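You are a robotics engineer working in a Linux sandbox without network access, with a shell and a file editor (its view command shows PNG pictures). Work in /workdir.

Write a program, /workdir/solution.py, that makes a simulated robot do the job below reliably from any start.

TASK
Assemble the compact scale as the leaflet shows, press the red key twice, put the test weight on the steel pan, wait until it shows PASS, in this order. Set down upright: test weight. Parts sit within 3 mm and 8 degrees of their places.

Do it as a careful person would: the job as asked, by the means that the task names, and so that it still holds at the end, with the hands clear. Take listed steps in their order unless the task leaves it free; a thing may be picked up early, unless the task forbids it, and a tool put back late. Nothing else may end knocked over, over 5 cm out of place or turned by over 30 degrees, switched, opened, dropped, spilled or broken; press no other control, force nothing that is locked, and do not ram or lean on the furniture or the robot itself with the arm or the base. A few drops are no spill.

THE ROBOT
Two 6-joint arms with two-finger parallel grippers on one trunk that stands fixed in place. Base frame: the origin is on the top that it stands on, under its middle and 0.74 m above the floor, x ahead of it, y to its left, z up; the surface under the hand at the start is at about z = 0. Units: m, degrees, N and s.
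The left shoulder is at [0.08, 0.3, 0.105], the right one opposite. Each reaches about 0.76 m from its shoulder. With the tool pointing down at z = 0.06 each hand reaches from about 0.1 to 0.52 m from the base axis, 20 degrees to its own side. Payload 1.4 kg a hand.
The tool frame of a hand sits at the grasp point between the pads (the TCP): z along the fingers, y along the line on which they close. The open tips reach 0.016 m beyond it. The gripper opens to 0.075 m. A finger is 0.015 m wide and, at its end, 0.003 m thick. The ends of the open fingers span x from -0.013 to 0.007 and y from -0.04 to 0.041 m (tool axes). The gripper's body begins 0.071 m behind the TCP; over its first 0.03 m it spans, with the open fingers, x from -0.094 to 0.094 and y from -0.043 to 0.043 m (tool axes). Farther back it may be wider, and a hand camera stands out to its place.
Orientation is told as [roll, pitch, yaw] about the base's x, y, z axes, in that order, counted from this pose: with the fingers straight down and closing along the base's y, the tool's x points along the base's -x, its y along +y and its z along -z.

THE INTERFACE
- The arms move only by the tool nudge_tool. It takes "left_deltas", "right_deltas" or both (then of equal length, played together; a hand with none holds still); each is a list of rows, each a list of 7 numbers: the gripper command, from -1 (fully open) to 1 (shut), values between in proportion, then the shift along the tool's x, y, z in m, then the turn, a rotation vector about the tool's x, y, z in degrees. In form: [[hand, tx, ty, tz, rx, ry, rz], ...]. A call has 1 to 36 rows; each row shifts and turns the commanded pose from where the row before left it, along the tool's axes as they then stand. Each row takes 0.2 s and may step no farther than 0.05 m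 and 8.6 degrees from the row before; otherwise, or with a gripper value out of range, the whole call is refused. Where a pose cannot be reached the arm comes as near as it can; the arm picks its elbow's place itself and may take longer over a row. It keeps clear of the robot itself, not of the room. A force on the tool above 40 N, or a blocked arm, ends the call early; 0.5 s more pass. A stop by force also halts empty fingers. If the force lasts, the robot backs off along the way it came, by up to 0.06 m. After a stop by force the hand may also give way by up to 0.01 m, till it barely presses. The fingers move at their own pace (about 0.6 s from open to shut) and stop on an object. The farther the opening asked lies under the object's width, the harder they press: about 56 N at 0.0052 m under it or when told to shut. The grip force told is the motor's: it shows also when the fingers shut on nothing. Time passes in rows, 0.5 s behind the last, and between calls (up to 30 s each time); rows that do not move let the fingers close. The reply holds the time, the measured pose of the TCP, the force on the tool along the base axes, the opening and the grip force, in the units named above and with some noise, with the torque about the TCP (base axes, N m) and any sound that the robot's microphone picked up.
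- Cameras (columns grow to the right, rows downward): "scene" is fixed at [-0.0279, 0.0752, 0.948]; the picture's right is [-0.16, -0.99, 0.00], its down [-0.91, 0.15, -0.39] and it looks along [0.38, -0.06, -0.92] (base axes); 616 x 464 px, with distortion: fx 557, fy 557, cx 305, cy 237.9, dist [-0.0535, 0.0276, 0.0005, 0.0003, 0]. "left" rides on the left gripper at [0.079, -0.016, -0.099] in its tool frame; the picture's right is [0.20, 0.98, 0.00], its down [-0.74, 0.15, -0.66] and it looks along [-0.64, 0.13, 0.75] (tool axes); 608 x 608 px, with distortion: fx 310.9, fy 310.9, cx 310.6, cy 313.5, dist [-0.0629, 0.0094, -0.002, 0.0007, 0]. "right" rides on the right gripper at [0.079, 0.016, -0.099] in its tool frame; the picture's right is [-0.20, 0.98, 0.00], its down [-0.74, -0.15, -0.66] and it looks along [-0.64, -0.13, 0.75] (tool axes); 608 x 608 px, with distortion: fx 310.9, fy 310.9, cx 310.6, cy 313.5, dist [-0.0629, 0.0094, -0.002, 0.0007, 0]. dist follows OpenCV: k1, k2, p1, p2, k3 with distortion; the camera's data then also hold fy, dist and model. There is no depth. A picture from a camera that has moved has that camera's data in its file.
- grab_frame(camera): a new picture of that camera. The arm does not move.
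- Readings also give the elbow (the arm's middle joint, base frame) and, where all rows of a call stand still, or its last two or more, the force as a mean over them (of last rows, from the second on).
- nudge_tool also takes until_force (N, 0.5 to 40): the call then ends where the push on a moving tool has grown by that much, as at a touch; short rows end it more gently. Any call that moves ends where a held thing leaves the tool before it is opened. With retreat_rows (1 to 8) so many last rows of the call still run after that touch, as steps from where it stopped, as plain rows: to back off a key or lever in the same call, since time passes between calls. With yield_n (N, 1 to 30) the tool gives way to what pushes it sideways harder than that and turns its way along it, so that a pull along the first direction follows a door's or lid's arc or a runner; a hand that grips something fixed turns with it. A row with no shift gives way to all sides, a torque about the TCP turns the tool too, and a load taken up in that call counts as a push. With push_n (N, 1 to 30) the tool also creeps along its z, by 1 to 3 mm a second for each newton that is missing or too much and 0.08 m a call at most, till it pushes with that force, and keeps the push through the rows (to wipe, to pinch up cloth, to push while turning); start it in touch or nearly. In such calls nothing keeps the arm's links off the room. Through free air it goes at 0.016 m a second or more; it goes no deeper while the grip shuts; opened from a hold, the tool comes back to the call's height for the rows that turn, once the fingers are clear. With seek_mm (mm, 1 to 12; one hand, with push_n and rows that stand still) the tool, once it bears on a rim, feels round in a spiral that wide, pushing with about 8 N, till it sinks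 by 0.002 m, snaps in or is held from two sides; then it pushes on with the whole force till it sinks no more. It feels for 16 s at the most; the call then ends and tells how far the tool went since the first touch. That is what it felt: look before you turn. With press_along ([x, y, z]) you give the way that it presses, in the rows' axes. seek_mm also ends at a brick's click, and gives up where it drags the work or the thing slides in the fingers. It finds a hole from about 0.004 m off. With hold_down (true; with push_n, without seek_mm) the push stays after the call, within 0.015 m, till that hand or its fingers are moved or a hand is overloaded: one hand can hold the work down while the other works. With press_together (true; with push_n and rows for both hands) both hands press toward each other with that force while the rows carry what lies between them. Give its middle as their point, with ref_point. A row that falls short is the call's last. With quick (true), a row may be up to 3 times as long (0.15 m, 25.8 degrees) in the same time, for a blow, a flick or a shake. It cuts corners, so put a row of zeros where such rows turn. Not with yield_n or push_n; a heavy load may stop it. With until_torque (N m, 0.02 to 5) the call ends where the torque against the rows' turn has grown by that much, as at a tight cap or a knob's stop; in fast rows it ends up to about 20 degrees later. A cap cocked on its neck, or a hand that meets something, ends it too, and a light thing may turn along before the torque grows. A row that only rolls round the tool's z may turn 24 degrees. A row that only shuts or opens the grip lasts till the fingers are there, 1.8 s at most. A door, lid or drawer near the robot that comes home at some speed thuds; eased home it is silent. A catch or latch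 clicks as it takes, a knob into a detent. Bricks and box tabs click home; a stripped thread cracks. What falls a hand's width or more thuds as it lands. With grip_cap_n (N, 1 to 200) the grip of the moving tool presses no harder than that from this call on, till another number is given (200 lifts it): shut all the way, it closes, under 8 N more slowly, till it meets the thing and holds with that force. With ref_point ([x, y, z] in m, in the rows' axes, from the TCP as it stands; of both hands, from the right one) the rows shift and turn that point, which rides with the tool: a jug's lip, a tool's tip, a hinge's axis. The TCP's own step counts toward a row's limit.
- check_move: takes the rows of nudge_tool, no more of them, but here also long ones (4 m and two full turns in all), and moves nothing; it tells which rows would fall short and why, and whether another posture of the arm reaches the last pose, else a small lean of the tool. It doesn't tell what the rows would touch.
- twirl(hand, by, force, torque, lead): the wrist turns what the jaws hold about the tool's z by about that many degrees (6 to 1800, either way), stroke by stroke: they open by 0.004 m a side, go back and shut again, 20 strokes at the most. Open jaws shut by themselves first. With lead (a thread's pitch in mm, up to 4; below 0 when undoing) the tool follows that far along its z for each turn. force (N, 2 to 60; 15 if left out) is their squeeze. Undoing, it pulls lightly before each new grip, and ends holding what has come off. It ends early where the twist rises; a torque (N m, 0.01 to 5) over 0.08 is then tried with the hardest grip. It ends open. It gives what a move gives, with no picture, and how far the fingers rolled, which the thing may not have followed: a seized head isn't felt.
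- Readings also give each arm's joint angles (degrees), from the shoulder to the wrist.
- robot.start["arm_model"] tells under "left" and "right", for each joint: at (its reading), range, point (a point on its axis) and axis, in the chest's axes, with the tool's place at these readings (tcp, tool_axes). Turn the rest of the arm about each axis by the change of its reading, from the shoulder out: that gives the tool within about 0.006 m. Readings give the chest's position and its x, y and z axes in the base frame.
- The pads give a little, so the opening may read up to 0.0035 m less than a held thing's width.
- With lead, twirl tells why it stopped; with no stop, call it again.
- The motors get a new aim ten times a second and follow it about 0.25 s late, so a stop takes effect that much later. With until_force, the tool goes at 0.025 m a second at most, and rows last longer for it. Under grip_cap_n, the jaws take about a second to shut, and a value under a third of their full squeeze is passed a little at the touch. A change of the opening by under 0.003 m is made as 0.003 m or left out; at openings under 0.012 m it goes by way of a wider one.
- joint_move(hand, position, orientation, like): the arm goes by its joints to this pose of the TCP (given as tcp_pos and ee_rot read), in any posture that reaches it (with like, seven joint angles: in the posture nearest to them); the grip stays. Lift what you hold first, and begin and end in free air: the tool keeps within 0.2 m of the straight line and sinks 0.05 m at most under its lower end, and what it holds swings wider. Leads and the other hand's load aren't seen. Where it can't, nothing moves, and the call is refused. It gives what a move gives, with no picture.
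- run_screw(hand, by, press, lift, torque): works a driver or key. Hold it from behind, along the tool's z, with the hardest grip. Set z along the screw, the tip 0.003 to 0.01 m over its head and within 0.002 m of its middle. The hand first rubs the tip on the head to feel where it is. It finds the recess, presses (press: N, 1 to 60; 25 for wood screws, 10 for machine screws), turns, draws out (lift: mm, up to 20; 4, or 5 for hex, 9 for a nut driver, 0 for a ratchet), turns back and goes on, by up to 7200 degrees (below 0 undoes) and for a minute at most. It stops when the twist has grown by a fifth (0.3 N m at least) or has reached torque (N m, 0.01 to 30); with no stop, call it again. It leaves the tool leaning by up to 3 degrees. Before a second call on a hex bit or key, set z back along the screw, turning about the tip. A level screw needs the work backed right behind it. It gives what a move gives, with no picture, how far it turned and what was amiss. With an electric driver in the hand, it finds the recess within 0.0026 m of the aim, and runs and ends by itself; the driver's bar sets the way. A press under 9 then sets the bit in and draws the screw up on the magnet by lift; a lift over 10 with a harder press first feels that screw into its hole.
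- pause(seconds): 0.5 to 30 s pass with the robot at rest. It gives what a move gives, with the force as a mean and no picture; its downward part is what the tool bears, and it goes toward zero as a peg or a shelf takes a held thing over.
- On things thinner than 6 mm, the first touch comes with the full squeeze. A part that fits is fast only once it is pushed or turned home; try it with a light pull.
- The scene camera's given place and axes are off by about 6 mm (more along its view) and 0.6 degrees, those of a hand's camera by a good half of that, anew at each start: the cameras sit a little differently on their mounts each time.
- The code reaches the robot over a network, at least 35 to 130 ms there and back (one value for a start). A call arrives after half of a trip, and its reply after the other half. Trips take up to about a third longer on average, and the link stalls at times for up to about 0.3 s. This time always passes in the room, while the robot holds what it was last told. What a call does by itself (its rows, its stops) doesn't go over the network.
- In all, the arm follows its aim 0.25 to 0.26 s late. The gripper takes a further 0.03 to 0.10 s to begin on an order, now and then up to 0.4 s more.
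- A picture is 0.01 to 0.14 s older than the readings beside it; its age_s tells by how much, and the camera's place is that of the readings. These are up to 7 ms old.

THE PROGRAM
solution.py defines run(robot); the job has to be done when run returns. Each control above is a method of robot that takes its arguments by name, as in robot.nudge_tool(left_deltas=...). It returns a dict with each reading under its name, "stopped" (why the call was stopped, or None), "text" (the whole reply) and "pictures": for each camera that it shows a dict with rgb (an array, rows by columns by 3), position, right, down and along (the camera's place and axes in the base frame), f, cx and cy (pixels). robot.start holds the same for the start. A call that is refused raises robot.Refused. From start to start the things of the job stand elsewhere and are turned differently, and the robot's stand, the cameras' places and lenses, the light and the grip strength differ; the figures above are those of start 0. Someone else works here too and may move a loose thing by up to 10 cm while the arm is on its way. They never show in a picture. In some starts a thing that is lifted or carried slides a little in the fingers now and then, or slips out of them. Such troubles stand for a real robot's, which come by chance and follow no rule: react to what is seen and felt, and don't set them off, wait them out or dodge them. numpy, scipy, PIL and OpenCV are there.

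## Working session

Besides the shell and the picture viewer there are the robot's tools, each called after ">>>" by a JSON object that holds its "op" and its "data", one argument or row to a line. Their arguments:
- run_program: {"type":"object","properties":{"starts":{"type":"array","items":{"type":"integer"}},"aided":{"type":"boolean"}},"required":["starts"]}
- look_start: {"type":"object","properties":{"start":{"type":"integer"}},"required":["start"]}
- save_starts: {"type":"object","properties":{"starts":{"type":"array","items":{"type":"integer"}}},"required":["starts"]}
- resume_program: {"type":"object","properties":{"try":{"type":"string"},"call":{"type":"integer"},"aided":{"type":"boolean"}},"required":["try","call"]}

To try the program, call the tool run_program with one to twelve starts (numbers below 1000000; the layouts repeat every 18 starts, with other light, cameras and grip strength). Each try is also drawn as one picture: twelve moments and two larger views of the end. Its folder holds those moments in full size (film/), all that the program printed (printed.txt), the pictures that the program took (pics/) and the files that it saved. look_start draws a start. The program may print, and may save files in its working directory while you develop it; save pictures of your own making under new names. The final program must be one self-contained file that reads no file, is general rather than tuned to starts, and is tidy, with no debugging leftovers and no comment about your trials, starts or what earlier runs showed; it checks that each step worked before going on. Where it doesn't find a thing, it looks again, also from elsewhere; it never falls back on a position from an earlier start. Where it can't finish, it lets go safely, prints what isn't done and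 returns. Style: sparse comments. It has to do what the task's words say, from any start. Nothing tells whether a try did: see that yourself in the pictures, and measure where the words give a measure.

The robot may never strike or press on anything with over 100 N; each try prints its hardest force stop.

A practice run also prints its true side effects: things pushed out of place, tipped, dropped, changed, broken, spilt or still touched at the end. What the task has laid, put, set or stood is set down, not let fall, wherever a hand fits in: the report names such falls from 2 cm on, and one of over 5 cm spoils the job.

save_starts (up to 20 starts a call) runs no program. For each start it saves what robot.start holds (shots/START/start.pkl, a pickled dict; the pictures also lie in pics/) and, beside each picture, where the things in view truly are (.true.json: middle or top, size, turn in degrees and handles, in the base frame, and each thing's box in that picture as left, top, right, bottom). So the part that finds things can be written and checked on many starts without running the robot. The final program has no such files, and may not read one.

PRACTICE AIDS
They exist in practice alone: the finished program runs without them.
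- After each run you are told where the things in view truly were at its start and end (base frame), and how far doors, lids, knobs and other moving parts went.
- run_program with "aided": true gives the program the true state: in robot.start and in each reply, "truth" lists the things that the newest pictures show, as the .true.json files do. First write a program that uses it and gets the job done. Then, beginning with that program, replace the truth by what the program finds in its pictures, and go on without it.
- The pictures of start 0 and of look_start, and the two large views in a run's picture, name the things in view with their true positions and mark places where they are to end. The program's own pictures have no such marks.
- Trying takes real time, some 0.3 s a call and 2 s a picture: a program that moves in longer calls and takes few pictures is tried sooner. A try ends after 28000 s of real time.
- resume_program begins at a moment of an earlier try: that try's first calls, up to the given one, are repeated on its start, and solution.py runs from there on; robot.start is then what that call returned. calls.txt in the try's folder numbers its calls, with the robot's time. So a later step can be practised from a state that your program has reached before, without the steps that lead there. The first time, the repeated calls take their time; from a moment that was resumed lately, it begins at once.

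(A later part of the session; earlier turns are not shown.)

```bash
cd /workdir && cat src/p3_vision.py src/p4_models.py
```

```text
# ---------------------------------------------------------------- vision

# Colour weights: the inside of an outline is higher in this channel than its outside.
LIGHT = np.array([0.33, 0.34, 0.33])
BLUE = np.array([-0.7, 0.0, 0.7])
RED = np.array([0.7, -0.35, -0.35])
YELLOW = np.array([0.35, 0.35, -0.7])
DARK = np.array([0.2, -1.4, 0.3])
GREEN = np.array([-0.8, 1.6, -0.8])
LIME = np.array([-0.6, 0.9, -0.3])
ANY = np.zeros(3)

Edges = namedtuple("Edges", "points pixels normals colours")
Fit = namedtuple("Fit", "pose score count information")


class Shape:
    """Convex solids that form one silhouette, or lie in layers along z, and convex marks that face away from z = 0.

    Of a sleeve round the z axis only the side towards the camera counts.
    """

    def __init__(self, solids, marks=(), layered=False, sleeve=False):
        self.solids, self.marks, self.layered, self.sleeve = list(solids), list(marks), layered, sleeve


class View:
    """A picture, the camera's pose and the pixels that are known to be covered."""

    def __init__(self, picture):
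        self.image = picture["rgb"].astype(np.float32)
        self.size = np.array(self.image.shape[1::-1])
        self.focal = np.array([picture["f"], picture.get("fy", picture["f"])])
        self.centre = np.array([picture["cx"], picture["cy"]])
        self.dist = np.array(picture.get("dist", np.zeros(5)), float)
        axes = np.array([picture["right"], picture["down"], picture["along"]]).T
        self.pose = pose(Rotation.from_matrix(axes).as_matrix(), picture["position"])
        self.covered = np.zeros(self.image.shape[:2], np.uint8)

    def flatten(self, points):
        local = move(inv(self.pose), points)
        depth = np.maximum(local[..., 2:], 0.01)
        return local[..., :2] / depth, depth[..., 0]

    def ahead(self, corners, M):
        """The part of a convex solid at pose M that lies in front of the camera."""
        depth = move(inv(self.pose) @ M, corners)[:, 2] - 0.02
        front, back = depth > 0, depth <= 0
        if front.all() or back.all():
            return corners
        share = (depth[front, None] / (depth[front, None] - depth[back]))[..., None]
        return np.vstack([corners[front], *(corners[front, None] * (1 - share) + corners[back] * share)])

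    def distort(self, flat):
        k1, k2, p1, p2, k3 = self.dist
        x, y = flat[..., 0], flat[..., 1]
        r = np.minimum(x * x + y * y, 3.0)
        gain = 1 + r * (k1 + r * (k2 + r * k3))
        bent = [x * gain + 2 * p1 * x * y + p2 * (r + 2 * x * x), y * gain + p1 * (r + 2 * y * y) + 2 * p2 * x * y]
        return np.stack(bent, -1) * self.focal + self.centre

    def project(self, points):
        return self.distort(self.flatten(points)[0])

    def shows(self, pixels):
        inside = ((pixels > 3) & (pixels < self.size - 4)).all(-1)
        index = np.clip(pixels, 0, self.size - 1).round().astype(int)
        return inside & (self.covered[index[..., 1], index[..., 0]] == 0)

    def sample(self, pixels, image=None):
        return cv2.remap(self.image if image is None else image, pixels.astype(np.float32), None,
                         cv2.INTER_LINEAR, borderMode=cv2.BORDER_REPLICATE)

    def without(self, solids, border=3):
        """This view with the given convex solids covered."""
        other = copy.copy(self)
        other.covered = self.covered.copy()
        for corners in solids:
            flat, depth = self.flatten(self.ahead(corners, np.eye(4)))
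            if depth.max() > 0.02:
                hull = cv2.convexHull(np.clip(flat, -4, 4).astype(np.float32))[:, 0]
                rim = np.linspace(hull, np.roll(hull, -1, 0), 6, axis=1).reshape(-1, 2)
                rim = [self.distort(rim).round().astype(np.int32)]
                cv2.fillPoly(other.covered, rim, 1)
                cv2.polylines(other.covered, rim, True, 1, 2 * border + 1)
        return other

    def edges(self, shape, M, step=3.0):
        """Evenly spaced points on the visible outlines of a shape at pose M."""
        eye = move(inv(M), self.pose[:3, 3])
        pieces = shape.solids + [mark for mark in shape.marks if eye[2] / mark[0][-1, 2] > 1]
        ends, sides = [], []
        for corners, _ in pieces:
            corners = self.ahead(corners, M)
            flat, depth = self.flatten(move(M, corners))
            hull = cv2.convexHull((flat * 300).astype(np.float32), returnPoints=False)[:, 0]
            ends.append(np.c_[corners / depth[:, None], 1 / depth, flat][hull])
            sides.append(len(hull))
        first, last = np.vstack(ends), np.vstack([np.roll(e, -1, 0) for e in ends])
        owner = np.repeat(np.arange(len(pieces)), sides)
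        along = (last - first)[:, 4:]
        outward = unit(along[:, ::-1] * [1, -1])
        run = np.r_[0, np.cumsum(norm(along) * self.focal[0])]
        at = np.arange(step / 2, run[-1], step)
        side = np.searchsorted(run, at, "right") - 1
        mixed = first[side] + (last - first)[side] * ((at - run[side]) / np.diff(run)[side])[:, None]
        flat = mixed[:, 4:]
        pixels = self.distort(flat)
        keep = self.shows(pixels) & (mixed[:, 3] < 40) & (norm(flat) < 1.6)
        if len(shape.solids) > 1:
            beyond = (flat + outward[side] * 1.5 / self.focal[0]) @ outward.T - (first[:, 4:] * outward).sum(1)
            inside = np.maximum.reduceat(beyond, np.r_[0, np.cumsum(sides)[:-1]], 1)[:, :len(shape.solids)] < 0
            if shape.layered:
                distances = np.array([abs(eye[2] - corners[:, 2].mean()) for corners, _ in pieces])
                inside &= distances[:len(shape.solids)] < distances[owner[side], None]
            keep &= ~inside.any(1) | (owner[side] >= len(shape.solids))
        tangent = self.distort(flat + 1e-4 * unit(along)[side]) - pixels
        colours = np.array([colour for _, colour in pieces])[owner[side]]
        points = mixed[:, :3] / mixed[:, 3:4]
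        if shape.sleeve:
            keep &= (unit(points[:, :2]) * unit((eye - points)[:, :2])).sum(1) > -0.15
        found = points, pixels, unit(tangent[:, ::-1] * [1, -1]), colours
        return Edges(*[a[keep] for a in found])

    def search(self, edges, radius):
        """Distance along each normal to the likeliest edge, and that edge's contrast."""
        steps = np.arange(-radius - 1.5, radius + 1.6, 0.5)
        line = edges.pixels[:, None] + steps[:, None] * edges.normals[:, None]
        aside = edges.normals[:, None, ::-1] * [1, -1]
        profile = (self.sample(line - aside) + self.sample(line) + self.sample(line + aside)) / 3
        fall = contrast((profile[:, :-4] + profile[:, 1:-3] - profile[:, 3:-1] - profile[:, 4:]) / 2, edges.colours)
        steps, left, middle, right = steps[3:-3], fall[:, :-2], fall[:, 1:-1], fall[:, 2:]
        merit = np.sqrt(np.maximum(middle, 0)) * np.exp(-0.5 * (steps / radius) ** 2)
        merit *= (middle >= left) & (middle > right) & self.shows(line[:, 3:-3])
        best = np.arange(len(merit)), merit.argmax(1)
        bend = np.minimum(left[best] - 2 * middle[best] + right[best], -1e-6)
        offset = steps[best[1]] + 0.25 * np.clip((left[best] - right[best]) / bend, -1, 1)
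        return offset, np.where(merit[best] > 0, middle[best], 0)

    def slopes(self, edges, M):
        """How far each edge point moves along its normal under a twist of the shape."""
        points = move(M, edges.points)
        change = self.project(points[:, None] + 1e-5 * M[:3, :3].T) - self.project(points)[:, None]
        gradient = (change * edges.normals[:, None]).sum(-1) / 1e-5
        return np.c_[np.cross(edges.points, gradient), gradient]

    def scan(self, shape, poses, radius, blur=2.0):
        """Slides each pose's outline over the picture; gives (score, pose), best first."""
        soft = cv2.GaussianBlur(self.image, (0, 0), blur)
        falls = [cv2.Sobel(soft, -1, *order) * (-blur / 4) for order in ((1, 0), (0, 1))]
        span = np.arange(0, radius + 1, blur)
        span = np.r_[-span[:0:-1], span]
        slides = np.stack(np.meshgrid(span, span), -1).reshape(-1, 2)
        results = []
        for M in poses:
            edges = self.edges(shape, M)
            if len(edges.points) < 8:
                continue
            edges = Edges(*[a[::len(a) // 120 + 1] for a in edges])
            at = edges.pixels[:, None] + slides
            fall = sum(self.sample(at, f) * n[:, None, None] for f, n in zip(falls, edges.normals.T))
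            score = (np.tanh(contrast(fall, edges.colours) / 12) * self.shows(at)).sum(0) / (len(at) + 5)
            J = self.slopes(edges, M)[:, 3:] @ M[:2, :3].T
            d = np.linalg.solve(J.T @ J + np.eye(2), J.T @ edges.normals @ slides[score.argmax()])
            results.append((score.max(), shift([*d, 0]) @ M))
        return sorted(results, key=lambda result: -result[0])


def contrast(fall, colours):
    signed = np.einsum("nsc,nc->ns", fall, colours)
    blind = ~colours.any(1)
    signed[blind] = norm(fall[blind]) / 2
    return signed


def fit(shape, views, start, doubt, radii=(8, 6, 4, 3, 2, 2), prior=None):
    """Moves a shape onto the edges in the views; doubt is the covariance of the prior pose.

    Where there are several views, each may shift by a pixel or so on its own.
    """
    M, prior, count = start, start if prior is None else prior, len(views)
    stiffness = np.eye(6 + 2 * count) * (2.0 if count > 1 else 1e6)
    stiffness[:6, :6] = np.linalg.inv(doubt)
    shifts = np.zeros((count, 2))
    for radius in radii:
        seen = []
        for k, view in enumerate(views):
            edges = view.edges(shape, M)
            if len(edges.points):
                edges = edges._replace(pixels=edges.pixels + shifts[k])
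                J = np.c_[view.slopes(edges, M), np.kron(np.eye(count)[k], edges.normals)]
                seen.append((*view.search(edges, radius), J))
        if not seen:
            return Fit(M, 0.0, 0, np.zeros((6, 6)))
        offset, strength, J = (np.concatenate(a) for a in zip(*seen))
        pull, d = stiffness @ np.r_[log(inv(M) @ prior), -shifts.ravel()], np.zeros(len(stiffness))
        for softness in (3, 1.5, 1, 1):
            weight = np.clip(strength / 20, 0, 1) / (1 + ((offset - J @ d) * 4 / radius / softness) ** 2)
            weight /= max(1.0, radius / 2) ** 2
            information = (J.T * weight) @ J
            d = np.linalg.solve(information + stiffness, (J.T * weight) @ offset + pull)
        M, shifts = M @ exp(d[:6]), shifts + d[6:].reshape(-1, 2)
    hits = (np.abs(offset - J @ d) < 0.9) & (strength > 5)
    return Fit(M, hits.mean(), int(hits.sum()), information[:6, :6])


# ---------------------------------------------------------------- the things of the job
# The world frame has the base's axes and lies on the table under the middle of the scale.

def chamfered(x, y, a, b, low, high, edge):
    return np.vstack([solid(rectangle(x, y, a, b), low, high - edge), solid(rectangle(x, y, a - edge, b - edge), high)])


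BOARD, DECK = 9 * MM, 30 * MM
SCALE = Shape([], [
    (solid(rectangle(0, 0, 97.65, 51.66, 2.6), 30), LIGHT),
    *[(solid(rectangle(x, 5.64, 4.96, 9.19), 30), BLUE) for x in (56.5, 79.5)],
    *[(solid(rectangle(x, -8.4, 4.96, 4.85), 30), -BLUE) for x in (56.5, 79.5)],
    (solid(rectangle(-73.5, 16, 15.4, 28.9, 1.5), 30, 30.6), -LIGHT),
    (solid(rectangle(-73.5, 16, 12.04, 26.05), 30.6), LIGHT + YELLOW),
    (solid(rectangle(-63, -34, 7.46, 12.03, 3), 30.5, 33.5), RED),
    (solid(rectangle(-86, -34, 7.46, 12.03, 3), 30.5, 33.5), -LIGHT),
    *[(chamfered(x, y, 3, 3, 30, 35.3, 1), -LIGHT) for x in (-39, 31) for y in (-23.5, 23.5)],
    *[(solid(rectangle(68, y, 21, 1.57), 30, 42.6), -LIGHT) for y in (-27.19, 27.19)]])

SITE = Shape([], SCALE.marks + [(solid(rectangle(0, 0, 135.25, 260.3), 9), GREEN)])
KEY, DISPLAY = np.array([[-63, -34, 33.5], [-73.5, 16, 30.6]]) * MM
PEGS = [solid(rectangle(x, y, 2, 2), 9, 18) for x in (-93, -75, -49, -31) for y in (110, 145)]
PEGS += [solid(rectangle(-65, -125, 4.5, 4.5), 9, 23), solid(rectangle(0, 0, 111, 34), 9, 17),
         solid(rectangle(0, 0, 61, 65), 9, 17)]
PLANK = solid(rectangle(0, 0, 135, 260), 0, 9)
BODY = solid(rectangle(0, 0, 103, 57, 8), 9, 30)
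FITTINGS = [corners for corners, _ in SCALE.marks[7:]]
FITTINGS += [solid(circle(10) + [-4, 0], 30, 39), solid(rectangle(-4, 0, 4.5, 4.5), 30, 50)]
FITTINGS += [solid(rectangle(x, y, 1.6, 2.2), 30, 38) for x in (47.6, 65.4, 70.6, 88.4) for y in (-18, 18)]
LEAFLET = [solid(rectangle(300 + z / 5, 0, 148 - z / 5, 290), 0, z + 12) for z in range(0, 265, 12)]
# The robot's own post and feet, in its base frame.
STAND = [solid(circle(60), 0, 25), solid(circle(50), 0, 600), *[solid(rectangle(60, y, 40, 102), 0, 20) for y in (-300, 300)],
         *[solid(circle(58) + [66, y], 0, 150) for y in (-300, 300)]]


class Kind:
    """A sort of part. Its frame has z along its axis, and starts at its foot (a battery's middle)."""

    def __init__(self, name, shape, holds, turns, force=40, squeeze=1.0, body=None, rests=("standing",), least=0.55, weight=0.0):
        self.name, self.shape, self.rests, self.least = name, shape, rests, least
        self.force, self.squeeze, self.weight = force, squeeze, weight
        self.solids = body or [corners for corners, _ in shape.solids]
        self.corners = np.vstack(self.solids)
        self.middle = (self.corners.max(0) + self.corners.min(0)) / 2
        spans = [np.linspace(a, b, int((b - a) / 0.008) + 2) for a, b in zip(self.corners.min(0), self.corners.max(0))]
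        self.points = np.stack(np.meshgrid(*spans), -1).reshape(-1, 3)
        self.round = turns > 2
        if self.round:
            self.points[:, :2] *= np.minimum(1, spans[0][-1] / (norm(self.points[:, :2]) + 1e-9))[:, None]
        self.twins = np.array([turn(Z * angle) for angle in np.arange(turns) * 2 * np.pi / turns])
        self.grasps, self.widths, self.costs = (np.array(a) for a in zip(*holds))


def holds(across, width, point, pitches, cost=0.0, upward=Z, leeway=45):
    """Grasps that close along `across` with the ends of the pads round the point (mm).

    A forward pitch brings the camera over the part, from where it judges the part's place best.
    """
    upright = np.c_[np.cross(across, -upward), across, -upward]
    return [(pose(upright @ rot(Y * pitch * DEG), np.array(point) * MM) @ shift(-PAD), width * MM,
             cost + ((pitch - 16) / leeway) ** 2) for pitch in pitches]


def hoop(inner, outer, height, count=12):
    arcs = circle(1, 3 * count)
    arcs = [np.roll(arcs, -3 * k, 0)[:4] for k in range(count)]
    return [solid(np.vstack([outer * arc, inner * arc[::3]]), 0, height) for arc in arcs]


def painted(colour, solids):
    return Shape([(corners, colour) for corners in solids])


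PAD = np.array([0.5, 0, 12.5]) * MM
PITCHES, ASKEW = range(-32, 33, 8), (-106, -90, -76, 76, 90, 106)
BATTERY = Kind(
    "battery",
    Shape([(lathe((6.9, -24.15), (6.9, 9.8)), BLUE), (lathe((6.9, 9.8), (6.9, 23.2)), -BLUE)],
          [(lathe((6.9, -24.15)), -BLUE), (lathe((6.9, 23.2)), BLUE)], layered=True, sleeve=True),
    [hold for across in (X, -X) for hold in holds(across, 14, (0, -0.5, 0), PITCHES, upward=Y, leeway=22)],
    turns=48, body=[lathe((7, -25), (7, 25))], rests=("lying",))
COVER = Kind(
    "battery cover", painted(DARK, [solid(rectangle(0, 0, 31.2, 24.3, 1), 0, 18.3)]),
    holds(Y, 49, (0, 0, 9), PITCHES) + holds(X, 63, (0, 0, 9), PITCHES, 1.0), turns=2)
LEVEL = Kind(
    "bubble level", Shape([(lathe((7.2, 0), (7.6, 0.6), (7.6, 14), (7.1, 14.6)), YELLOW)], [(lathe((6.6, 14.8)), LIME)]),
    holds(Y, 16, (0, 0, 11), PITCHES) + holds(Y, 16, (0, 0, 8), (-64, -56, -48, 48, 56, 64) + ASKEW),
    turns=24, body=[lathe((8, 0), (8, 15))], rests=("standing", "lying"))
SEAL = Kind(
    "dust seal", painted(RED, hoop(11, 15, 8.6)), holds(Y, 30, (0, 0, 5.5), range(-40, 41, 8)), turns=24,
    squeeze=2.6 * MM)
GUARD = Kind(
    "pan guard",
    painted(BLUE, [solid(wall, 0, 17.8) for s in (-1, 1)
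                   for wall in (rectangle(s * 28.45, 0, 1.35, 41.4), rectangle(0, s * 40.05, 29.8, 1.35))]),
    [hold for y in (0, -10, 10) for hold in holds(X, 60, (0, y, 10), PITCHES, abs(y) / 20)], turns=2, force=25)
SUPPORT = Kind(
    "pan support",
    painted(DARK, [solid(rectangle(0, 0, 7.9, 7.9), 0, 13.6), solid(rectangle(0, 0, 6.2, 30), 5.5, 12.7),
                   *[chamfered(0, y, 22.1, 3.9, 4.5, 13.7, 1.4) for y in (-29.7, 29.7)]]),
    holds(X, 16, (0, 0, 8), PITCHES[1:-1]) + holds(X, 16, (0, 0, 11), PITCHES[1:-1], 1.0) + holds(Y, 67, (0, 0, 10), PITCHES, 2.0)
    + [hold for y in (-30, 30) for hold in holds(X, 44, (0, y, 10), PITCHES, 3.0)], turns=2)
PAN = Kind(
    "steel pan", painted(ANY, [solid(rectangle(0, 0, 24.4, 35.9, 0.5), 10)]), holds(X, 49, (0, 0, 8), PITCHES) + holds(X, 49, (0, 0, 9.5), PITCHES, 1.0),
    turns=2, force=25, body=[solid(rectangle(0, 0, 24.5, 36), 0, 10)], least=0.65)
WEIGHT = Kind(
    "test weight",
    Shape([(lathe((18, 0), (18.8, 1), (18.8, 49)), ANY), (lathe((18.8, 49), (14.5, 52.5)), ANY),
           (lathe((13.5, 57), (16.4, 60), (16.4, 63.5), (13.3, 66)), ANY)], layered=True),
    holds(Y, 38, (0, 0, 33), PITCHES) + [(shift(G[:3, 2] * 5 * MM) @ G, width, cost) for G, width, cost in
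                                         holds(Y, 38, (0, 0, 30), (-64, -58, -52, -46, 46, 52, 58, 64) + ASKEW)],
    turns=24, force=200, rests=("standing", "lying"), least=0.4, weight=4.9)
TOUCH = Kind("red key", painted(RED, [lathe((1, 0))]), holds(Y, 0, (0, 0, 8), PITCHES), turns=24)

# A seat has the pushes that take a part home; they end at the snap, if it has one.
Seat = namedtuple("Seat", "kind pose pushes snaps tolerance", defaults=[2.5 * MM])
CROSSWISE = rot(Z * np.pi / 2)
FIRM = (5, 8, 12, 16, 21, 27)
ASSEMBLY = [
    Seat(BATTERY, pose(rot(X * np.pi / 2), [0.0795, -0.0004, 0.037]), FIRM, True),
    Seat(BATTERY, pose(rot(X * np.pi / 2), [0.0565, -0.0004, 0.037]), FIRM, True),
    Seat(COVER, pose(CROSSWISE, [0.068, 0, DECK]), FIRM, True),
    Seat(LEVEL, shift([-0.022, -0.042, 0.0245]), (4, 9), False),
    Seat(SEAL, shift([-0.004, 0, DECK]), (2,), False),
    Seat(GUARD, pose(CROSSWISE, [-0.004, 0, DECK]), (4,), False),
    Seat(SUPPORT, pose(CROSSWISE, [-0.004, 0, 0.0395]), FIRM, True),
    Seat(PAN, pose(CROSSWISE, [-0.004, 0, 0.0455]), (3,), False)]
WEIGHING = Seat(WEIGHT, shift([-0.004, 0, 0.0555]), (2,), False, 6 * MM)

# A finger's sections from its tip up: z, its back edge in x, its front edge, its thickness.
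FINGER = np.array([[16, -3.5, 4.5, 2.3], [11, -7, 7, 3.2], [0, -15, 7, 5.3], [-12, -24, 7, 7.6],
                   [-36, -44, 7, 18], [-48, -65, 7, 24], [-58, -94, 7, 29], [-72, -94, 7, 35]])


def finger(width, heights):
    """Corners of one finger's sections at the given heights."""
    back, front, thick = (np.interp(-np.asarray(heights), -FINGER[:, 0], FINGER[:, k]) for k in (1, 2, 3))
    corners = [np.c_[x, y + width / 2 / MM, heights] for x in (back, front) for y in (0 * thick, thick)]
    return np.stack(corners, 1) * MM


def gripper(width):
    """Convex solids of a hand in its tool frame."""
    sections = finger(width, FINGER[:, 0])
    pieces = [sections[a:b].reshape(-1, 3) for a, b in ((0, 4), (3, 5), (4, 8))]
    return pieces + [p * [1, -1, 1] for p in pieces] + [solid(rectangle(-43, 0, 51, 51), -70, -95)]


def skin(width, side):
    """Points all over a hand and its camera, in its tool frame."""
    heights = [16, 13, 10, 6, 2, -3, -8, -14, -21, -28, -36, -43, -50, -58]
    points = []
    for back, outer_back, front, outer_front in finger(width, heights):
        count = int((front - back)[0] / (3 * MM + (0.016 - back[2]) / 7)) + 2
        points += [np.linspace(back, front, count), np.linspace(outer_back, outer_front, count)]
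    points = np.vstack(points)
    camera = 16 if side == "right" else -16
    rest = [solid(rectangle(x, 0, 0, y), -70, -92) for x in (-97, -43, 10) for y in (0, 25, 52, 36 + width / 2 / MM)]
    rest += [solid(circle(r, 8) + [x, y], *z) for r, x, y, z in (
        (33, -44, 0, (-120, -150)), (55, -44, 0, (-170, -200)), (0, 79, camera, (-92,)),
        (20, 81, camera, (-90,)), (32, 86, camera, (-102, -130)))]
    return np.unique(np.vstack([points, points * [1, -1, 1], *rest]), axis=0)
```

```bash
cd /workdir && cat src/p5_arm.py src/p6_terrain.py
```

```text
# ---------------------------------------------------------------- one arm

class Arm:
    """Moves an arm in the world frame, and learns its errors from pictures of the scale."""

    STICTION = np.array([0.18, 0.32, 0.24, 0.27, 0.2, 0.2]) * DEG
    FINE = np.array([0.05, 0.05, 0.06, 0.1, 0.1, 0.25]) * DEG
    STIFFNESS = np.array([80.0, 80.0, 80.0, 10.0, 10.0, 10.0])
    SAG = np.array([0.0, 0.06, 0.08, 0.24, 0.8, 0.0]) * DEG
    BACKLASH = 0.125 * DEG
    OPEN = 75 * MM
    # Doubt about the joint offsets, the camera's mount and the arm's foot.
    DOUBT = np.r_[np.array([0.5, 1, 1, 3, 1.5, 3, 0.3, 0.3, 0.3]) * DEG, np.array([4, 4, 6]) * MM,
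                  np.array([0.8, 0.8, 1.5]) * DEG, np.array([25, 20, 4]) * MM]

    def __init__(self, robot, side, base):
        self.robot, self.side = robot, side
        start = robot.start
        self.chain = Chain(start["arm_model"][side], np.array(start["chest position"]))
        self.foot = base @ shift(self.chain.points[0])
        self.errors = np.zeros(18)
        self.sightings = []
        self.fix = np.eye(4)
        self.slack, self.load, self.opening, self.parked = 0.0, 0.0, self.OPEN, True
        self.q, self.unsure, self.heard = None, 10.0, ""
        self.read(start)
        self.aim, self.rest = self.q.copy(), self.q.copy()
        self.mount = inv(self.chain.forward(self.q)) @ View(start["pictures"][side]).pose

    @property
    def base(self):
        return self.foot @ exp(self.errors[12:]) @ shift(-self.chain.points[0])

    @property
    def camera(self):
        return self.mount @ exp(self.errors[6:12])

    @property
    def tool(self):
        return self.fix @ self.place(self.q + self.play(self.q))

    def play(self, q):
        """What backlash and weight add to the readings q."""
        M, points, axes = self.chain.frames(q)
        lever = move(M, [-0.02, 0, -0.11]) - points + self.load / 4.9 * (M[:3, 3] - points)
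        return self.SAG * (np.cross(lever, -9.81 * Z) * axes).sum(1) + np.eye(6)[0] * self.slack

    def place(self, q):
        return self.base @ self.chain.forward(q + self.errors[:6])

    def joints(self, M):
        """Joint readings that put the tool at the pose or poses M."""
        return self.chain.solve(inv(self.fix @ self.base) @ M) - self.errors[:6]

    def track(self, q):
        if self.q is not None:
            self.slack = np.clip(self.slack - (q - self.q)[0], -self.BACKLASH, self.BACKLASH)
        self.q = q

    def read(self, reply):
        self.reply = reply  #dbg
        R = Rotation.from_euler("xyz", reply[self.side + "_ee_rot"], degrees=True).as_matrix() @ DOWN
        q = self.chain.solve(pose(R, reply[self.side + "_tcp_pos"]))
        self.track(q if np.isfinite(q).all() else np.delete(reply[self.side + "_joint angles"], 2) * DEG)
        self.width = reply[self.side + "_width"]

    def rows(self, way, pace):
        """Rows that lead from the present aim through the joint angles in way, in the steps that the robot resolves."""
        rows, q = [], self.aim
        M = self.chain.forward(q)
        for goal in np.clip(way, self.chain.low + 0.3 * DEG, self.chain.high - 0.3 * DEG):
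            path = [self.chain.forward(between) for between in np.linspace(q, goal, 7)]
            d = np.array([log(inv(a) @ b) for a, b in zip(path, path[1:])]) * 6
            count = int(max(*norm(d[:, 3:]) / 0.032, *norm(d[:, :3]) / (6.5 * DEG), *np.abs(goal - q) / (6 * DEG)) / pace) + 1
            for between in np.linspace(q, goal, count + 1)[1:]:
                d = log(inv(M) @ self.chain.forward(between))
                turning, shifting = np.round(d[:3] / DEG, 1), np.round(d[3:], 4)
                M = M @ exp(np.r_[turning * DEG, shifting])
                rows.append([float(a) for a in (1 - 2 * self.opening / self.OPEN, *shifting, *turning)])
            q = goal
        return rows

    def allows(self, way):
        """Whether the robot itself is out of the way."""
        rows = self.rows(way, 1.0)
        if len(rows) > 36:
            rows = self.rows(way, len(rows) / max(35 - len(way), 1))
        return "fall short" not in self.robot.check_move(**{self.side + "_deltas": rows[:36]})["text"]

    def run(self, way, pace=1.0, free=True, **options):
        """Goes through the joint angles in way; tells whether nothing ended the move early."""
        rows = self.rows(way, pace)
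        for first in range(0, len(rows), 36):
            reply = self.robot.nudge_tool(**{self.side + "_deltas": rows[first:first + 36]}, **options)
            self.heard += str(reply.get("heard", ""))
            if reply["stopped"] or any("out of reach" in key for key in reply):
                self.read(reply)
                self.aim, self.unsure = self.q.copy(), 10.0
                return False
        self.unsure += 0.3 + np.abs(way[-1] - self.q).max() / (5 * DEG)
        expected = self.q
        for goal in way:
            self.track(expected)
            expected = np.clip(expected, goal - self.STICTION, goal + self.STICTION)
        self.read(reply)
        # In free air the readings show where the command has really got to.
        trust = free * self.unsure / (self.unsure + 1)
        self.aim = np.clip(way[-1], self.chain.low, self.chain.high) + trust * (self.q - expected)
        self.unsure *= 1 - trust
        return True

    def grip(self, opening, **options):
        self.opening = min(opening, self.OPEN)
        self.run([self.aim], free=False, **options)

    def target(self, M):
        q = self.joints(M)
        if not np.isfinite(q).all():
            raise Failed("the %s arm cannot reach" % self.side)
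        return q - self.play(q)

    def glide(self, *stops, pace=0.2, free=True):
        """Goes straight from stop to stop. Joints that have to move are led by their friction, the others left slack."""
        way = []
        for start, end in zip((self.tool, *stops), stops):
            d = log(inv(start) @ end)
            way += [self.target(start @ exp(share * d)) for share in np.linspace(0, 1, int(norm(d[3:]) / 0.008) + 2)[1:]]
        change = way[-1] - self.q
        lead = np.where(np.abs(change) > self.FINE, np.sign(change) * self.STICTION, 0.3 * (self.aim - self.q))
        return self.run([q + lead for q in [self.q] + way + way[-1:]], pace, free)

    def descend(self, M, sideways, upward):
        """Comes down to M, from above so that the joints' friction is known; tells whether it is within the limits."""
        for _ in range(4):
            off = (self.tool - M)[:3, 3]
            if off[2] < 1.5 * MM + norm(off[:2]):
                self.glide(shift(7 * MM * Z) @ M, pace=0.4)
            self.glide(M)
            off, turned = (self.tool - M)[:3, 3], log(self.tool @ inv(M))[:3]
            note("   align", off / MM, turned / DEG)  #dbg
            if norm(off[:2]) < sideways and abs(off[2]) < upward and norm(turned) < 1.5 * DEG:
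                return True
        return False

    def push(self, force, depth=0.0, pace=0.3):
        """Presses down with the pads on what lies that far under them."""
        _, points, axes = self.chain.frames(self.q + self.errors[:6])
        torques = (np.cross(move(inv(self.base) @ self.tool, PAD) - points, -force * Z) * axes).sum(1)
        lead = np.clip(self.aim - self.q, -self.STICTION, self.STICTION) + torques / self.STIFFNESS
        return self.run([self.target(shift(-depth * Z) @ self.tool) + lead] * 2, pace, free=False)

    def look(self):
        view = View(self.robot.grab_frame(camera=self.side)["pictures"][self.side])
        q = self.chain.solve(view.pose @ inv(self.mount))
        if np.isfinite(q).all():
            self.track(q)
        view.arm, view.joints, view.pose = self, self.q + self.play(self.q), self.tool @ self.camera
        return view.without([move(self.tool, corners) for corners in gripper(self.width)], 3)

    def predict(self, joints):
        """The camera's pose, its twist for each of the arm's errors, and the noise that remains."""
        tool, points, axes = self.chain.frames(joints + self.errors[:6])
        base = self.base
        camera = base @ tool @ self.camera
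        J = np.c_[adjoint(base) @ np.vstack([axes.T, np.cross(points, axes).T]), adjoint(camera),
                  adjoint(base @ shift(self.chain.points[0]))]
        A = adjoint(base @ tool)
        return camera, J, A @ spread(0.07, 0.3) @ A.T

    def calibrate(self):
        """Fits the arm's errors to all sightings of the scale."""
        for _ in range(3):
            normal = np.diag(self.DOUBT ** -2.0)
            pull = -normal @ self.errors
            for joints, camera, doubt in self.sightings:
                predicted, J, noise = self.predict(joints)
                miss, weight = log(camera @ inv(predicted)), np.linalg.inv(doubt + noise)
                if len(self.sightings) > 4:
                    weight /= 1 + miss @ weight @ miss / 40
                normal, pull = normal + J.T @ weight @ J, pull + J.T @ weight @ miss
            self.errors = self.errors + np.linalg.solve(normal, pull)
        self.doubt = np.linalg.inv(normal)

    def register(self, view, covering=()):
        """Finds the scale in a fresh view, and corrects the view and the arm by it."""
        if not self.sightings:
            self.calibrate()
        clear = view.without(covering)
        _, J, noise = self.predict(view.joints)
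        doubt = 4 * (J @ self.doubt @ J.T + noise)
        found = fit(SITE, [clear], np.eye(4), doubt, (5, 4, 3, 2, 2))
        if found.score < 0.75 and len(self.sightings) < 5:
            guesses = np.random.default_rng(0).multivariate_normal(np.zeros(6), doubt / 3, 100)
            tries = [fit(SCALE, [clear], M, doubt + spread(1, 5), (12, 10, 8, 6, 6, 4, 4, 3, 2, 2))
                     for _, M in clear.scan(SCALE, map(exp, guesses), 45, 3.0)[:4]]
            found = max(tries + [found], key=lambda result: result.score)
        view.score = found.score
        if found.score < (0.75 if len(self.sightings) < 5 else 0.6) or found.count < 60:
            return False
        view.pose = inv(found.pose) @ view.pose
        self.sightings.append((view.joints, view.pose, np.linalg.inv(found.information + np.linalg.inv(spread(3, 10)))))
        self.calibrate()
        self.fix = view.pose @ inv(self.predict(view.joints)[0])
        return True


# ---------------------------------------------------------------- free space

class Terrain:
    """Heights of all that stands on the table, in cells of one millimetre."""

    CORNER, CELLS = np.array([-0.5, -0.7]), (900, 1400)
    WIDENINGS = (1, 3, 9)

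    def __init__(self, solids):
        self.heights = np.zeros(self.CELLS, np.float32)
        for corners in sorted(solids, key=lambda c: c[:, 2].max()):
            hull = cv2.convexHull(((corners[:, :2] - self.CORNER)[:, ::-1] * 8 / MM).round().astype(np.int32))
            cv2.fillConvexPoly(self.heights, hull, float(corners[:, 2].max()), cv2.LINE_8, 3)
        self.widened = [cv2.dilate(self.heights, disc(r)) for r in self.WIDENINGS]

    def cells(self, points):
        index = np.clip((points[..., :2] - self.CORNER) / MM + 0.5, 0, np.array(self.CELLS) - 1).astype(int)
        return index[..., 0], index[..., 1]

    def gaps(self, poses, points):
        """For each pose and each widening, how high the lowest of the points stays."""
        gaps = [np.zeros((0, len(self.widened)))]
        for first in range(0, len(poses), 500):
            M = poses[first:first + 500]
            placed = points @ M[:, :3, :3].transpose(0, 2, 1) + M[:, None, :3, 3]
            cells = self.cells(placed)
            gaps.append(np.stack([(placed[..., 2] - heights[cells]).min(1) for heights in self.widened], 1))
        return np.vstack(gaps)

    def risk(self, poses, points):
        gaps = self.gaps(poses, points)
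        return np.where((gaps[:, 0] < 0.3 * MM) | (gaps[:, 2] < -0.07), np.inf, (gaps[:, 1:] < 0.3 * MM) @ [2.0, 0.7])


def disc(radius):
    return cv2.getStructuringElement(cv2.MORPH_ELLIPSE, (2 * radius + 1, 2 * radius + 1))


def leanings(tilts, step):
    """Rotations by the given angles about level axes, all round."""
    axes = circle(1, 360 // step)
    return [np.eye(3)] + [rot([*axis * tilt * DEG, 0]) for tilt in tilts for axis in axes]


def strain(arm, tools):
    """How near its limits, or the other arm, the arm is at each tool pose; infinite out of reach."""
    q = arm.joints(tools)
    margin = arm.chain.margin(q) / DEG
    stretch = np.nan_to_num(q[..., 2] / DEG)
    outermost = np.array([[0, 0, 0, 1], [*arm.mount[:3, 3], 1], [*arm.chain.wrist, 1]])
    across = (tools[..., 1, :] @ outermost.T * -np.sign(arm.foot[1, 3])).max(-1)
    cost = np.maximum(0, 1 - margin / 10) + np.maximum(0, 2.2 - stretch / 30) + np.maximum(0, across - 0.13) / 0.03
    return np.where((margin > 2) & (stretch > 22) & (across < 0.2), cost, np.inf)


def raised(arm, M, height):
    """Joint angles above the pose M, leaning outward and drawing in no more than needed."""
    out = unit((M[:3, 3] - arm.foot[:3, 3]) * [1, 1, 0])
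    options = sorted(itertools.product(range(0, 45, 4), np.arange(0, 0.15, 0.02)), key=lambda o: o[0] + 250 * o[1])
    tools = np.array([pose(rot(np.cross(out, Z) * lean * DEG) @ M[:3, :3], M[:3, 3] + height * Z - pull * out)
                      for lean, pull in options])
    q = arm.joints(tools)
    good = np.flatnonzero(arm.chain.margin(q) > 1.5 * DEG)
    return q[good[0]] if len(good) else None


def route(arm, goal, terrain, points):
    """Joint angles that lead to the goal with the tool's points well above the terrain, or None."""
    start = arm.tool
    needed = min(15 * MM, *terrain.gaps(np.array([start, goal]), points)[:, 2] - 3 * MM)
    low = min(start[2, 3], goal[2, 3])
    for detour, rise in itertools.product((0, 0.03, 0.07), (0, 0.025, 0.05, 0.08, 0.12)):
        stops = [shift(X * np.clip(-0.05 - M[0, 3], -detour, detour)) @ M for M in (start, goal)]
        way = [raised(arm, M, max(0, low + rise - M[2, 3])) for M in stops] + [arm.joints(goal)]
        if any(q is None for q in way):
            continue
        path = [np.linspace(a, b, int(np.abs(b - a).max() / DEG / 1.2) + 2) for a, b in zip([arm.q] + way, way)]
        up, along, down = (terrain.gaps(np.array([arm.fix @ arm.place(q) for q in leg]), points).min(0) for leg in path)
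        if min(up[1], down[1]) >= needed and along[2] >= max(needed, 10 * MM) and arm.allows(way):
            return way
    return None


def vantages(arm, point, distance, terrain, earlier=(), slant=15):
    """Tool poses, best first, from which the camera sees the point from a new direction."""
    ray = arm.camera[:3, :3] @ unit(np.array([0, -0.42, 1]))
    R = np.array([lean @ rot(Z * yaw * DEG) @ DOWN for lean in leanings((15, 30), 45) for yaw in range(0, 360, 20)])
    sights = R @ ray
    tools = np.tile(np.eye(4), (len(R), 1, 1))
    tools[:, :3, :3], tools[:, :3, 3] = R, point - distance * sights - R @ arm.camera[:3, 3]
    cost = strain(arm, tools) + ((np.arccos(-sights[:, 2]) / DEG - slant) / 12) ** 2 + 5 * (1 + R[:, 2, 2])
    cost += np.nan_to_num(np.abs(arm.joints(tools) - arm.q).max(1)) / 2
    for view in earlier:
        apart = np.arccos(np.clip(sights @ unit(point - view.pose[:3, 3]), -1, 1))
        turned = np.arccos(np.clip(R @ arm.camera[:3, 0] @ view.pose[:3, 0], -1, 1))
        cost += 6 * np.maximum(0, 1 - apart / (45 * DEG)) + 2 * np.maximum(0, 1 - turned / (60 * DEG))
    cost[terrain.gaps(tools, skin(arm.opening, arm.side))[:, 2] < 12 * MM] = np.inf
    return [tools[k] for k in np.argsort(cost)[:40:4] if np.isfinite(cost[k])]
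```

```bash
cd /workdir && cat src/p7_find.py src/p8_plan.py
```

```text
# ---------------------------------------------------------------- finding parts

SURE = 0.8
CELL = 2 * MM
GRID = np.stack(np.meshgrid(np.arange(-0.32, 0.15, CELL), np.arange(-0.46, 0.46, CELL), indexing="ij"), -1)
OVERHEAD = View(dict(rgb=np.zeros((200, 200, 3)), f=2000.0, cx=100, cy=100, right=X, down=-Y, along=-Z, position=2 * Z))


def find_scale(view):
    """The scale's pose in the base frame, from the scene camera."""
    poses = [pose(rot(Z * yaw * DEG), [x, y, 0]) for x in (0.28, 0.38) for y in (-0.15, 0, 0.15) for yaw in (-4, 0, 4)]
    tries = [fit(SCALE, [view], M, spread(1, 10), (4, 3, 3, 2, 2)) for _, M in view.scan(SCALE, poses, 45, 1.5)[:3]]
    return max(tries, key=merit)


def floor(points):
    """Height of the board or the table."""
    return BOARD * (np.abs(points[..., :2]) < [0.135, 0.26]).all(-1)


GROUND = cv2.GaussianBlur(floor(GRID), (0, 0), 5)


def attitudes(kind, rest, step):
    """The part at rest on the plane z = 0 with its middle over the origin, turned all ways."""
    tipped = rot(Y * np.pi / 2) if rest == "lying" else np.eye(3)
    M = pose(tipped, -tipped @ kind.middle)
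    M = shift(-move(M, kind.corners)[:, 2].min() * Z) @ M
    return [turn(Z * yaw * DEG) @ M for yaw in range(0, 360 if rest == "lying" else 1 if kind.round else 180, step)]


def unsigned(normals):
    return normals ** 2 / (np.abs(normals) + 1e-9)


def edge_map(views, heights, colour):
    """Outward normals, as complex numbers, of the outlines that the views agree on.

    A view sees the foot of a wall that faces it, and the top of one that faces away.
    """
    total, weights = np.zeros(GRID.shape[:2], complex), np.ones(GRID.shape[:2])
    for view, (height, facing) in itertools.product(views, zip(heights, (1, -1))):
        points = np.dstack([GRID, GROUND + height])
        pixels, sight = view.project(points), view.pose[:3, 3] - points
        seen = cv2.erode((view.shows(pixels) & (norm(view.flatten(points)[0]) < 1.5)).astype(np.uint8), disc(2))
        weight = seen * sight[..., 2] ** 3 / norm(sight) ** 5
        image = view.sample(pixels, cv2.GaussianBlur(view.image, (0, 0), 1.0))
        fall = -(cv2.Sobel(image, -1, 0, 1) + 1j * cv2.Sobel(image, -1, 1, 0)) / 4
        if colour.any():
            fall = fall @ colour
            fall *= facing * (fall * np.conj(sight @ [1, 1j, 0])).real > 0
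        else:
            fall = unsigned(fall @ np.c_[LIGHT, GREEN]).sum(-1)
        total += weight * fall / (np.abs(fall) + 15)
        weights += weight / 2
    return total / weights


def template(kind, M):
    """What edge_map shows of a part at the pose M. A lying mirror shows streaks along its axis."""
    colour, kernel = kind.shape.solids[0][1], np.zeros((61, 61), complex)
    for slim in (1, 0.7, 0.4) if abs(M[2, 2]) < 0.5 and not colour.any() else (1,):
        edges = OVERHEAD.edges(Shape([(c * [slim, slim, 1], tint) for c, tint in kind.shape.solids]), M, 1.0)
        normals = edges.normals @ [1, -1j]
        normals = normals * np.sign(edges.colours @ colour) if colour.any() else unsigned(normals)
        cells = (move(M, edges.points)[:, :2] / CELL).round().astype(int) + 30
        np.add.at(kernel, tuple(cells.T), normals / len(cells))
    return kernel


def suspects(kind, views, rest, count):
    """Poses at which the part's outline from above best matches the views."""
    poses = attitudes(kind, rest, 10)
    heights = move(poses[0], kind.shape.solids[0][0])[:, 2]
    heights = [heights.mean()] * 2 if rest == "lying" else [heights.min(), heights.max()]
    field = edge_map(views, heights, kind.shape.solids[0][1])
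    responses = np.array([sum(cv2.filter2D(np.float32(part(field)), -1, np.float32(part(kernel)))
                              for part in (np.real, np.imag)) for kernel in (template(kind, M) for M in poses)])
    best = cv2.GaussianBlur(responses.max(0), (0, 0), 0.8)
    peaks = np.argwhere((best == cv2.dilate(best, disc(5))) & (best > 0.05))
    return [shift([*GRID[i, j], 0]) @ poses[responses[:, i, j].argmax()]
            for i, j in sorted(peaks, key=lambda peak: -best[tuple(peak)])[:count]]


def restings(kind, M):
    """Ways in which a part that is seen from above like M may rest on the board, the table or both."""
    middle, corners = move(M, kind.middle), move(M, kind.corners)
    heights = floor(corners)
    poses = [shift(Z * height) @ M for height in np.unique(heights)[::-1]]
    if len(poses) > 1:
        beyond = np.abs(middle[:2]) - [0.135, 0.26]
        out = np.eye(3)[beyond.argmax()] * np.sign(middle[beyond.argmax()])
        overhang = ((corners - middle) @ out).max() + beyond.max()
        lean = rot(np.cross(Z, out) * np.arcsin(min(BOARD / max(overhang, MM), 0.6)))
        edge = (middle - out * beyond.max()) * [1, 1, 0]
        poses.append(pose(lean, edge + BOARD * Z) @ shift(-edge) @ M)
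    return poses


def clearest(views, kind, M, count):
    """The views that show most of the part, and largest."""
    points = move(M, kind.corners[::len(kind.corners) // 24 + 1])
    shown = np.array([view.shows(view.project(points)).mean() * (norm(view.flatten(points)[0]).max() < 1.5)
                      for view in views])
    sights = np.array([view.pose[:3, 3] for view in views]) - points.mean(0)
    merits = shown ** 2 * sights[:, 2] / norm(sights) ** 2 * (shown.max() > 0.55)
    return [views[k] for k in np.argsort(-merits)[:count] if merits[k] > 0.3 * merits.max()]


def measure(kind, views, M, radii=(8, 6, 5, 4, 3, 2, 2)):
    """Fits a resting part to the views."""
    about = adjoint(inv(M) @ shift(move(M, kind.middle)))
    return fit(kind.shape, views, M, about @ spread([4, 4, 8], [5, 5, 2.5]) @ about.T, radii)


def polish(kind, views, M):
    """Fits a resting part to the views, and where that is poor tries the neighbourhood too."""
    best, before = measure(kind, views, M), 0.0
    while before + 0.03 < best.score < SURE:
        before, middle = best.score, move(best.pose, kind.middle)
        steps = [shift([*step, 0]) for step in circle(9 * MM, 8)]
        if "lying" in kind.rests:
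            steps.append(shift(middle) @ turn(Z * np.pi) @ shift(-middle))
        best = max([best] + [measure(kind, views, step @ best.pose) for step in steps], key=merit)
    return best


def merit(found):
    return found.score * min(1.0, found.count / 40)


def detect(kind, views, hints=(), count=8):
    """The best fit of the kind anywhere in the views, or None; hints are poses to be tried first."""
    results = sorted((measure(kind, clearest(views, kind, M, 4), M) for M in hints), key=merit, reverse=True)
    if results and merit(results[0]) > kind.least + 0.15:
        return results[0]
    for rest in kind.rests:
        for seen in suspects(kind, views, rest, count):
            middle = move(seen, kind.middle)
            for quarter in range(4 if rest == "lying" and kind is not BATTERY else 1):
                for M in restings(kind, shift(middle) @ turn(Z * quarter * np.pi / 2) @ shift(-middle) @ seen):
                    results.append(measure(kind, clearest(views, kind, M, 4), M))
            if max(map(merit, results)) > SURE:
                break
        results.sort(key=merit, reverse=True)
        if results and merit(results[0]) > SURE:
            return results[0]
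    best = max((polish(kind, clearest(views, kind, r.pose, 4), r.pose) for r in results[:3]), key=merit, default=None)
    return best if best and merit(best) > kind.least and clearest(views, kind, best.pose, 1) else None


def detect_on_scale(kind, views):
    """The best fit of the kind on top of the scale, or None."""
    places = itertools.product((-0.075, -0.025, 0.025, 0.075), (-0.025, 0.025), (DECK, DECK + 12 * MM))
    poses = [shift(place) @ M for place in places for rest in kind.rests for M in attitudes(kind, rest, 20)]
    results = [measure(kind, views, M, (12, 10, 8, 6, 5, 4, 3, 2, 2)) for _, M in views[0].scan(kind.shape, poses, 40, 2.5)[:12]]
    best = max((polish(kind, views, r.pose) for r in sorted(results, key=merit)[-3:]), key=merit, default=None)
    return best if best and merit(best) > kind.least else None


GLYPHS = {"": "", "adef": "C", "abcefg": "A", "def": "L", "abefg": "P", "acdfg": "S", "abcdef": "O"}
SEGMENTS = dict(a=(5.8, 0), b=(2.9, -2.35), c=(-2.9, -2.35), d=(-5.8, 0), e=(-2.9, 2.35), f=(2.9, 2.35), g=(0, 0))


def read_display(view):
    """The four seven-segment characters on the display; 5 reads as S and 0 as O."""
    darkness = []
    for cell, (x, y) in itertools.product(range(4), SEGMENTS.values()):
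        along, across = (X * 1.5, Y) if y else (Y * 0.8, X)
        grid = np.linspace(-1, 1, 7)[:, None, None] * along + np.linspace(-1.8, 1.8, 13)[:, None] * across
        pixels = view.project((grid + [x - 75.6, y + 18.05 - 7.48 * cell, 30.6]) * MM)
        if not view.shows(pixels).all():
            return None
        profile = view.sample(pixels).mean((0, 2))
        darkness.append(1 - profile[4:9].min() / min(profile[:4].max(), profile[9:].max()))
    lit = np.reshape(darkness, (4, 7)) > max(0.04, 0.3 * np.sort(darkness)[-6])
    return "".join(GLYPHS.get("".join(itertools.compress(SEGMENTS, cell)), "?") for cell in lit)


# ---------------------------------------------------------------- planning

Move = namedtuple("Move", "cost arm tool width goal place staged")
REACHING, LEAVING = 14 * MM, 6 * MM


def grasp_costs(arm, kind, M, terrain, grasps, widths, spare, steepest=66):
    """For each grasp, the cost of the best way to have it on a part at pose M, and that tool pose."""
    tools = M @ kind.twins[:, None] @ grasps
    tilt = np.arccos(np.clip(-tools[..., 2, 2], -1, 1)) / DEG
    cost = np.where(tilt < steepest, (tilt / 35) ** 2 + 8 * tools[..., 2, 1] ** 2, np.inf)
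    cost += strain(arm, tools) + strain(arm, shift(35 * MM * Z) @ tools)
    for width in np.unique(widths):
        chosen = np.isfinite(cost) & (widths == width)
        cost[chosen] += terrain.risk(tools[chosen], skin(min(width + spare, arm.OPEN), arm.side))
    return cost.min(0), tools[cost.argmin(0), np.arange(len(grasps))]


def free_spots(kind, terrain, count=6):
    """Level places near the scale with room for the part and a hand."""
    grid = GRID[::3, ::3].reshape(-1, 2)
    grid = grid[(np.abs(grid[:, 1]) < 0.3) & (grid[:, 0] > -0.12)]
    room = np.maximum(*[cv2.distanceTransform(np.uint8(np.abs(terrain.heights - level) < MM), cv2.DIST_L2, 5)
                        for level in (0, BOARD)])[terrain.cells(grid)] * MM
    room -= norm(kind.corners - kind.middle).max()
    merits, spots = np.where(room > 6 * MM, np.minimum(room, 0.025) - 0.06 * norm(grid), -np.inf), []
    while len(spots) < count and np.isfinite(merits.max()):
        spots.append(grid[merits.argmax()])
        merits[norm(grid - spots[-1]) < 0.08] = -np.inf
    return [np.r_[spot, floor(spot)] for spot in spots]


def stages(kind, M, terrain):
    """Pairs of a pose in which the part may be let go for a new grip, and the pose in which it comes to rest."""
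    spots = free_spots(kind, terrain)
    for rest in kind.rests if M[2, 2] < 0.7 else kind.rests[:1]:
        lean = 22 * DEG if kind is LEVEL and rest == "standing" and M[2, 2] < 0.7 else 0.0
        flat = attitudes(kind, rest, 30)[0]
        turned = 360 if lean or rest == "lying" else 1 if kind.round else 180
        for spot, yaw in itertools.product(spots, range(0, turned, 30)):
            resting = pose(rot(Z * yaw * DEG), spot) @ flat
            leaning = resting @ turn(Y * lean)
            yield shift(Z * (spot[2] - move(leaning, kind.corners)[:, 2].min())) @ leaning, resting


def plan(arms, kind, M, seat, terrain):
    """Yields moves, best first, that take a part to its seat or to a place from where it can be."""
    def costs(at, spare, steepest=66):
        found = [grasp_costs(arm, kind, at, terrain, kind.grasps, kind.widths, spare, steepest) for arm in arms]
        return np.array([cost for cost, _ in found]), [tools for _, tools in found]

    def moves(onward, goal, places):
        total = picking + kind.costs + onward
        return [Move(total[a, g], arms[a], picks[a][g], kind.widths[g], goal, places[a][g], goal is not seat)
                for a, g in np.argwhere(np.isfinite(total))]

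    # Finishing is the cost, for each arm and grasp, of all that follows the pick.
    (picking, picks), (finishing, places) = costs(M, REACHING), costs(seat, LEAVING, 42)
    options = sorted(moves(finishing, seat, places), key=lambda option: option.cost)
    while options and options[0].cost < 5:
        yield options.pop(0)
    for leaning, resting in stages(kind, M, terrain):
        rest = (costs(resting, REACHING)[0] + kind.costs + finishing).min() + 2
        if np.isfinite(rest):
            placing, places = costs(leaning, REACHING)
            options += moves(placing + rest, leaning, places)
            finishing = np.minimum(finishing, placing + rest)
    yield from sorted(options, key=lambda option: option.cost)
```

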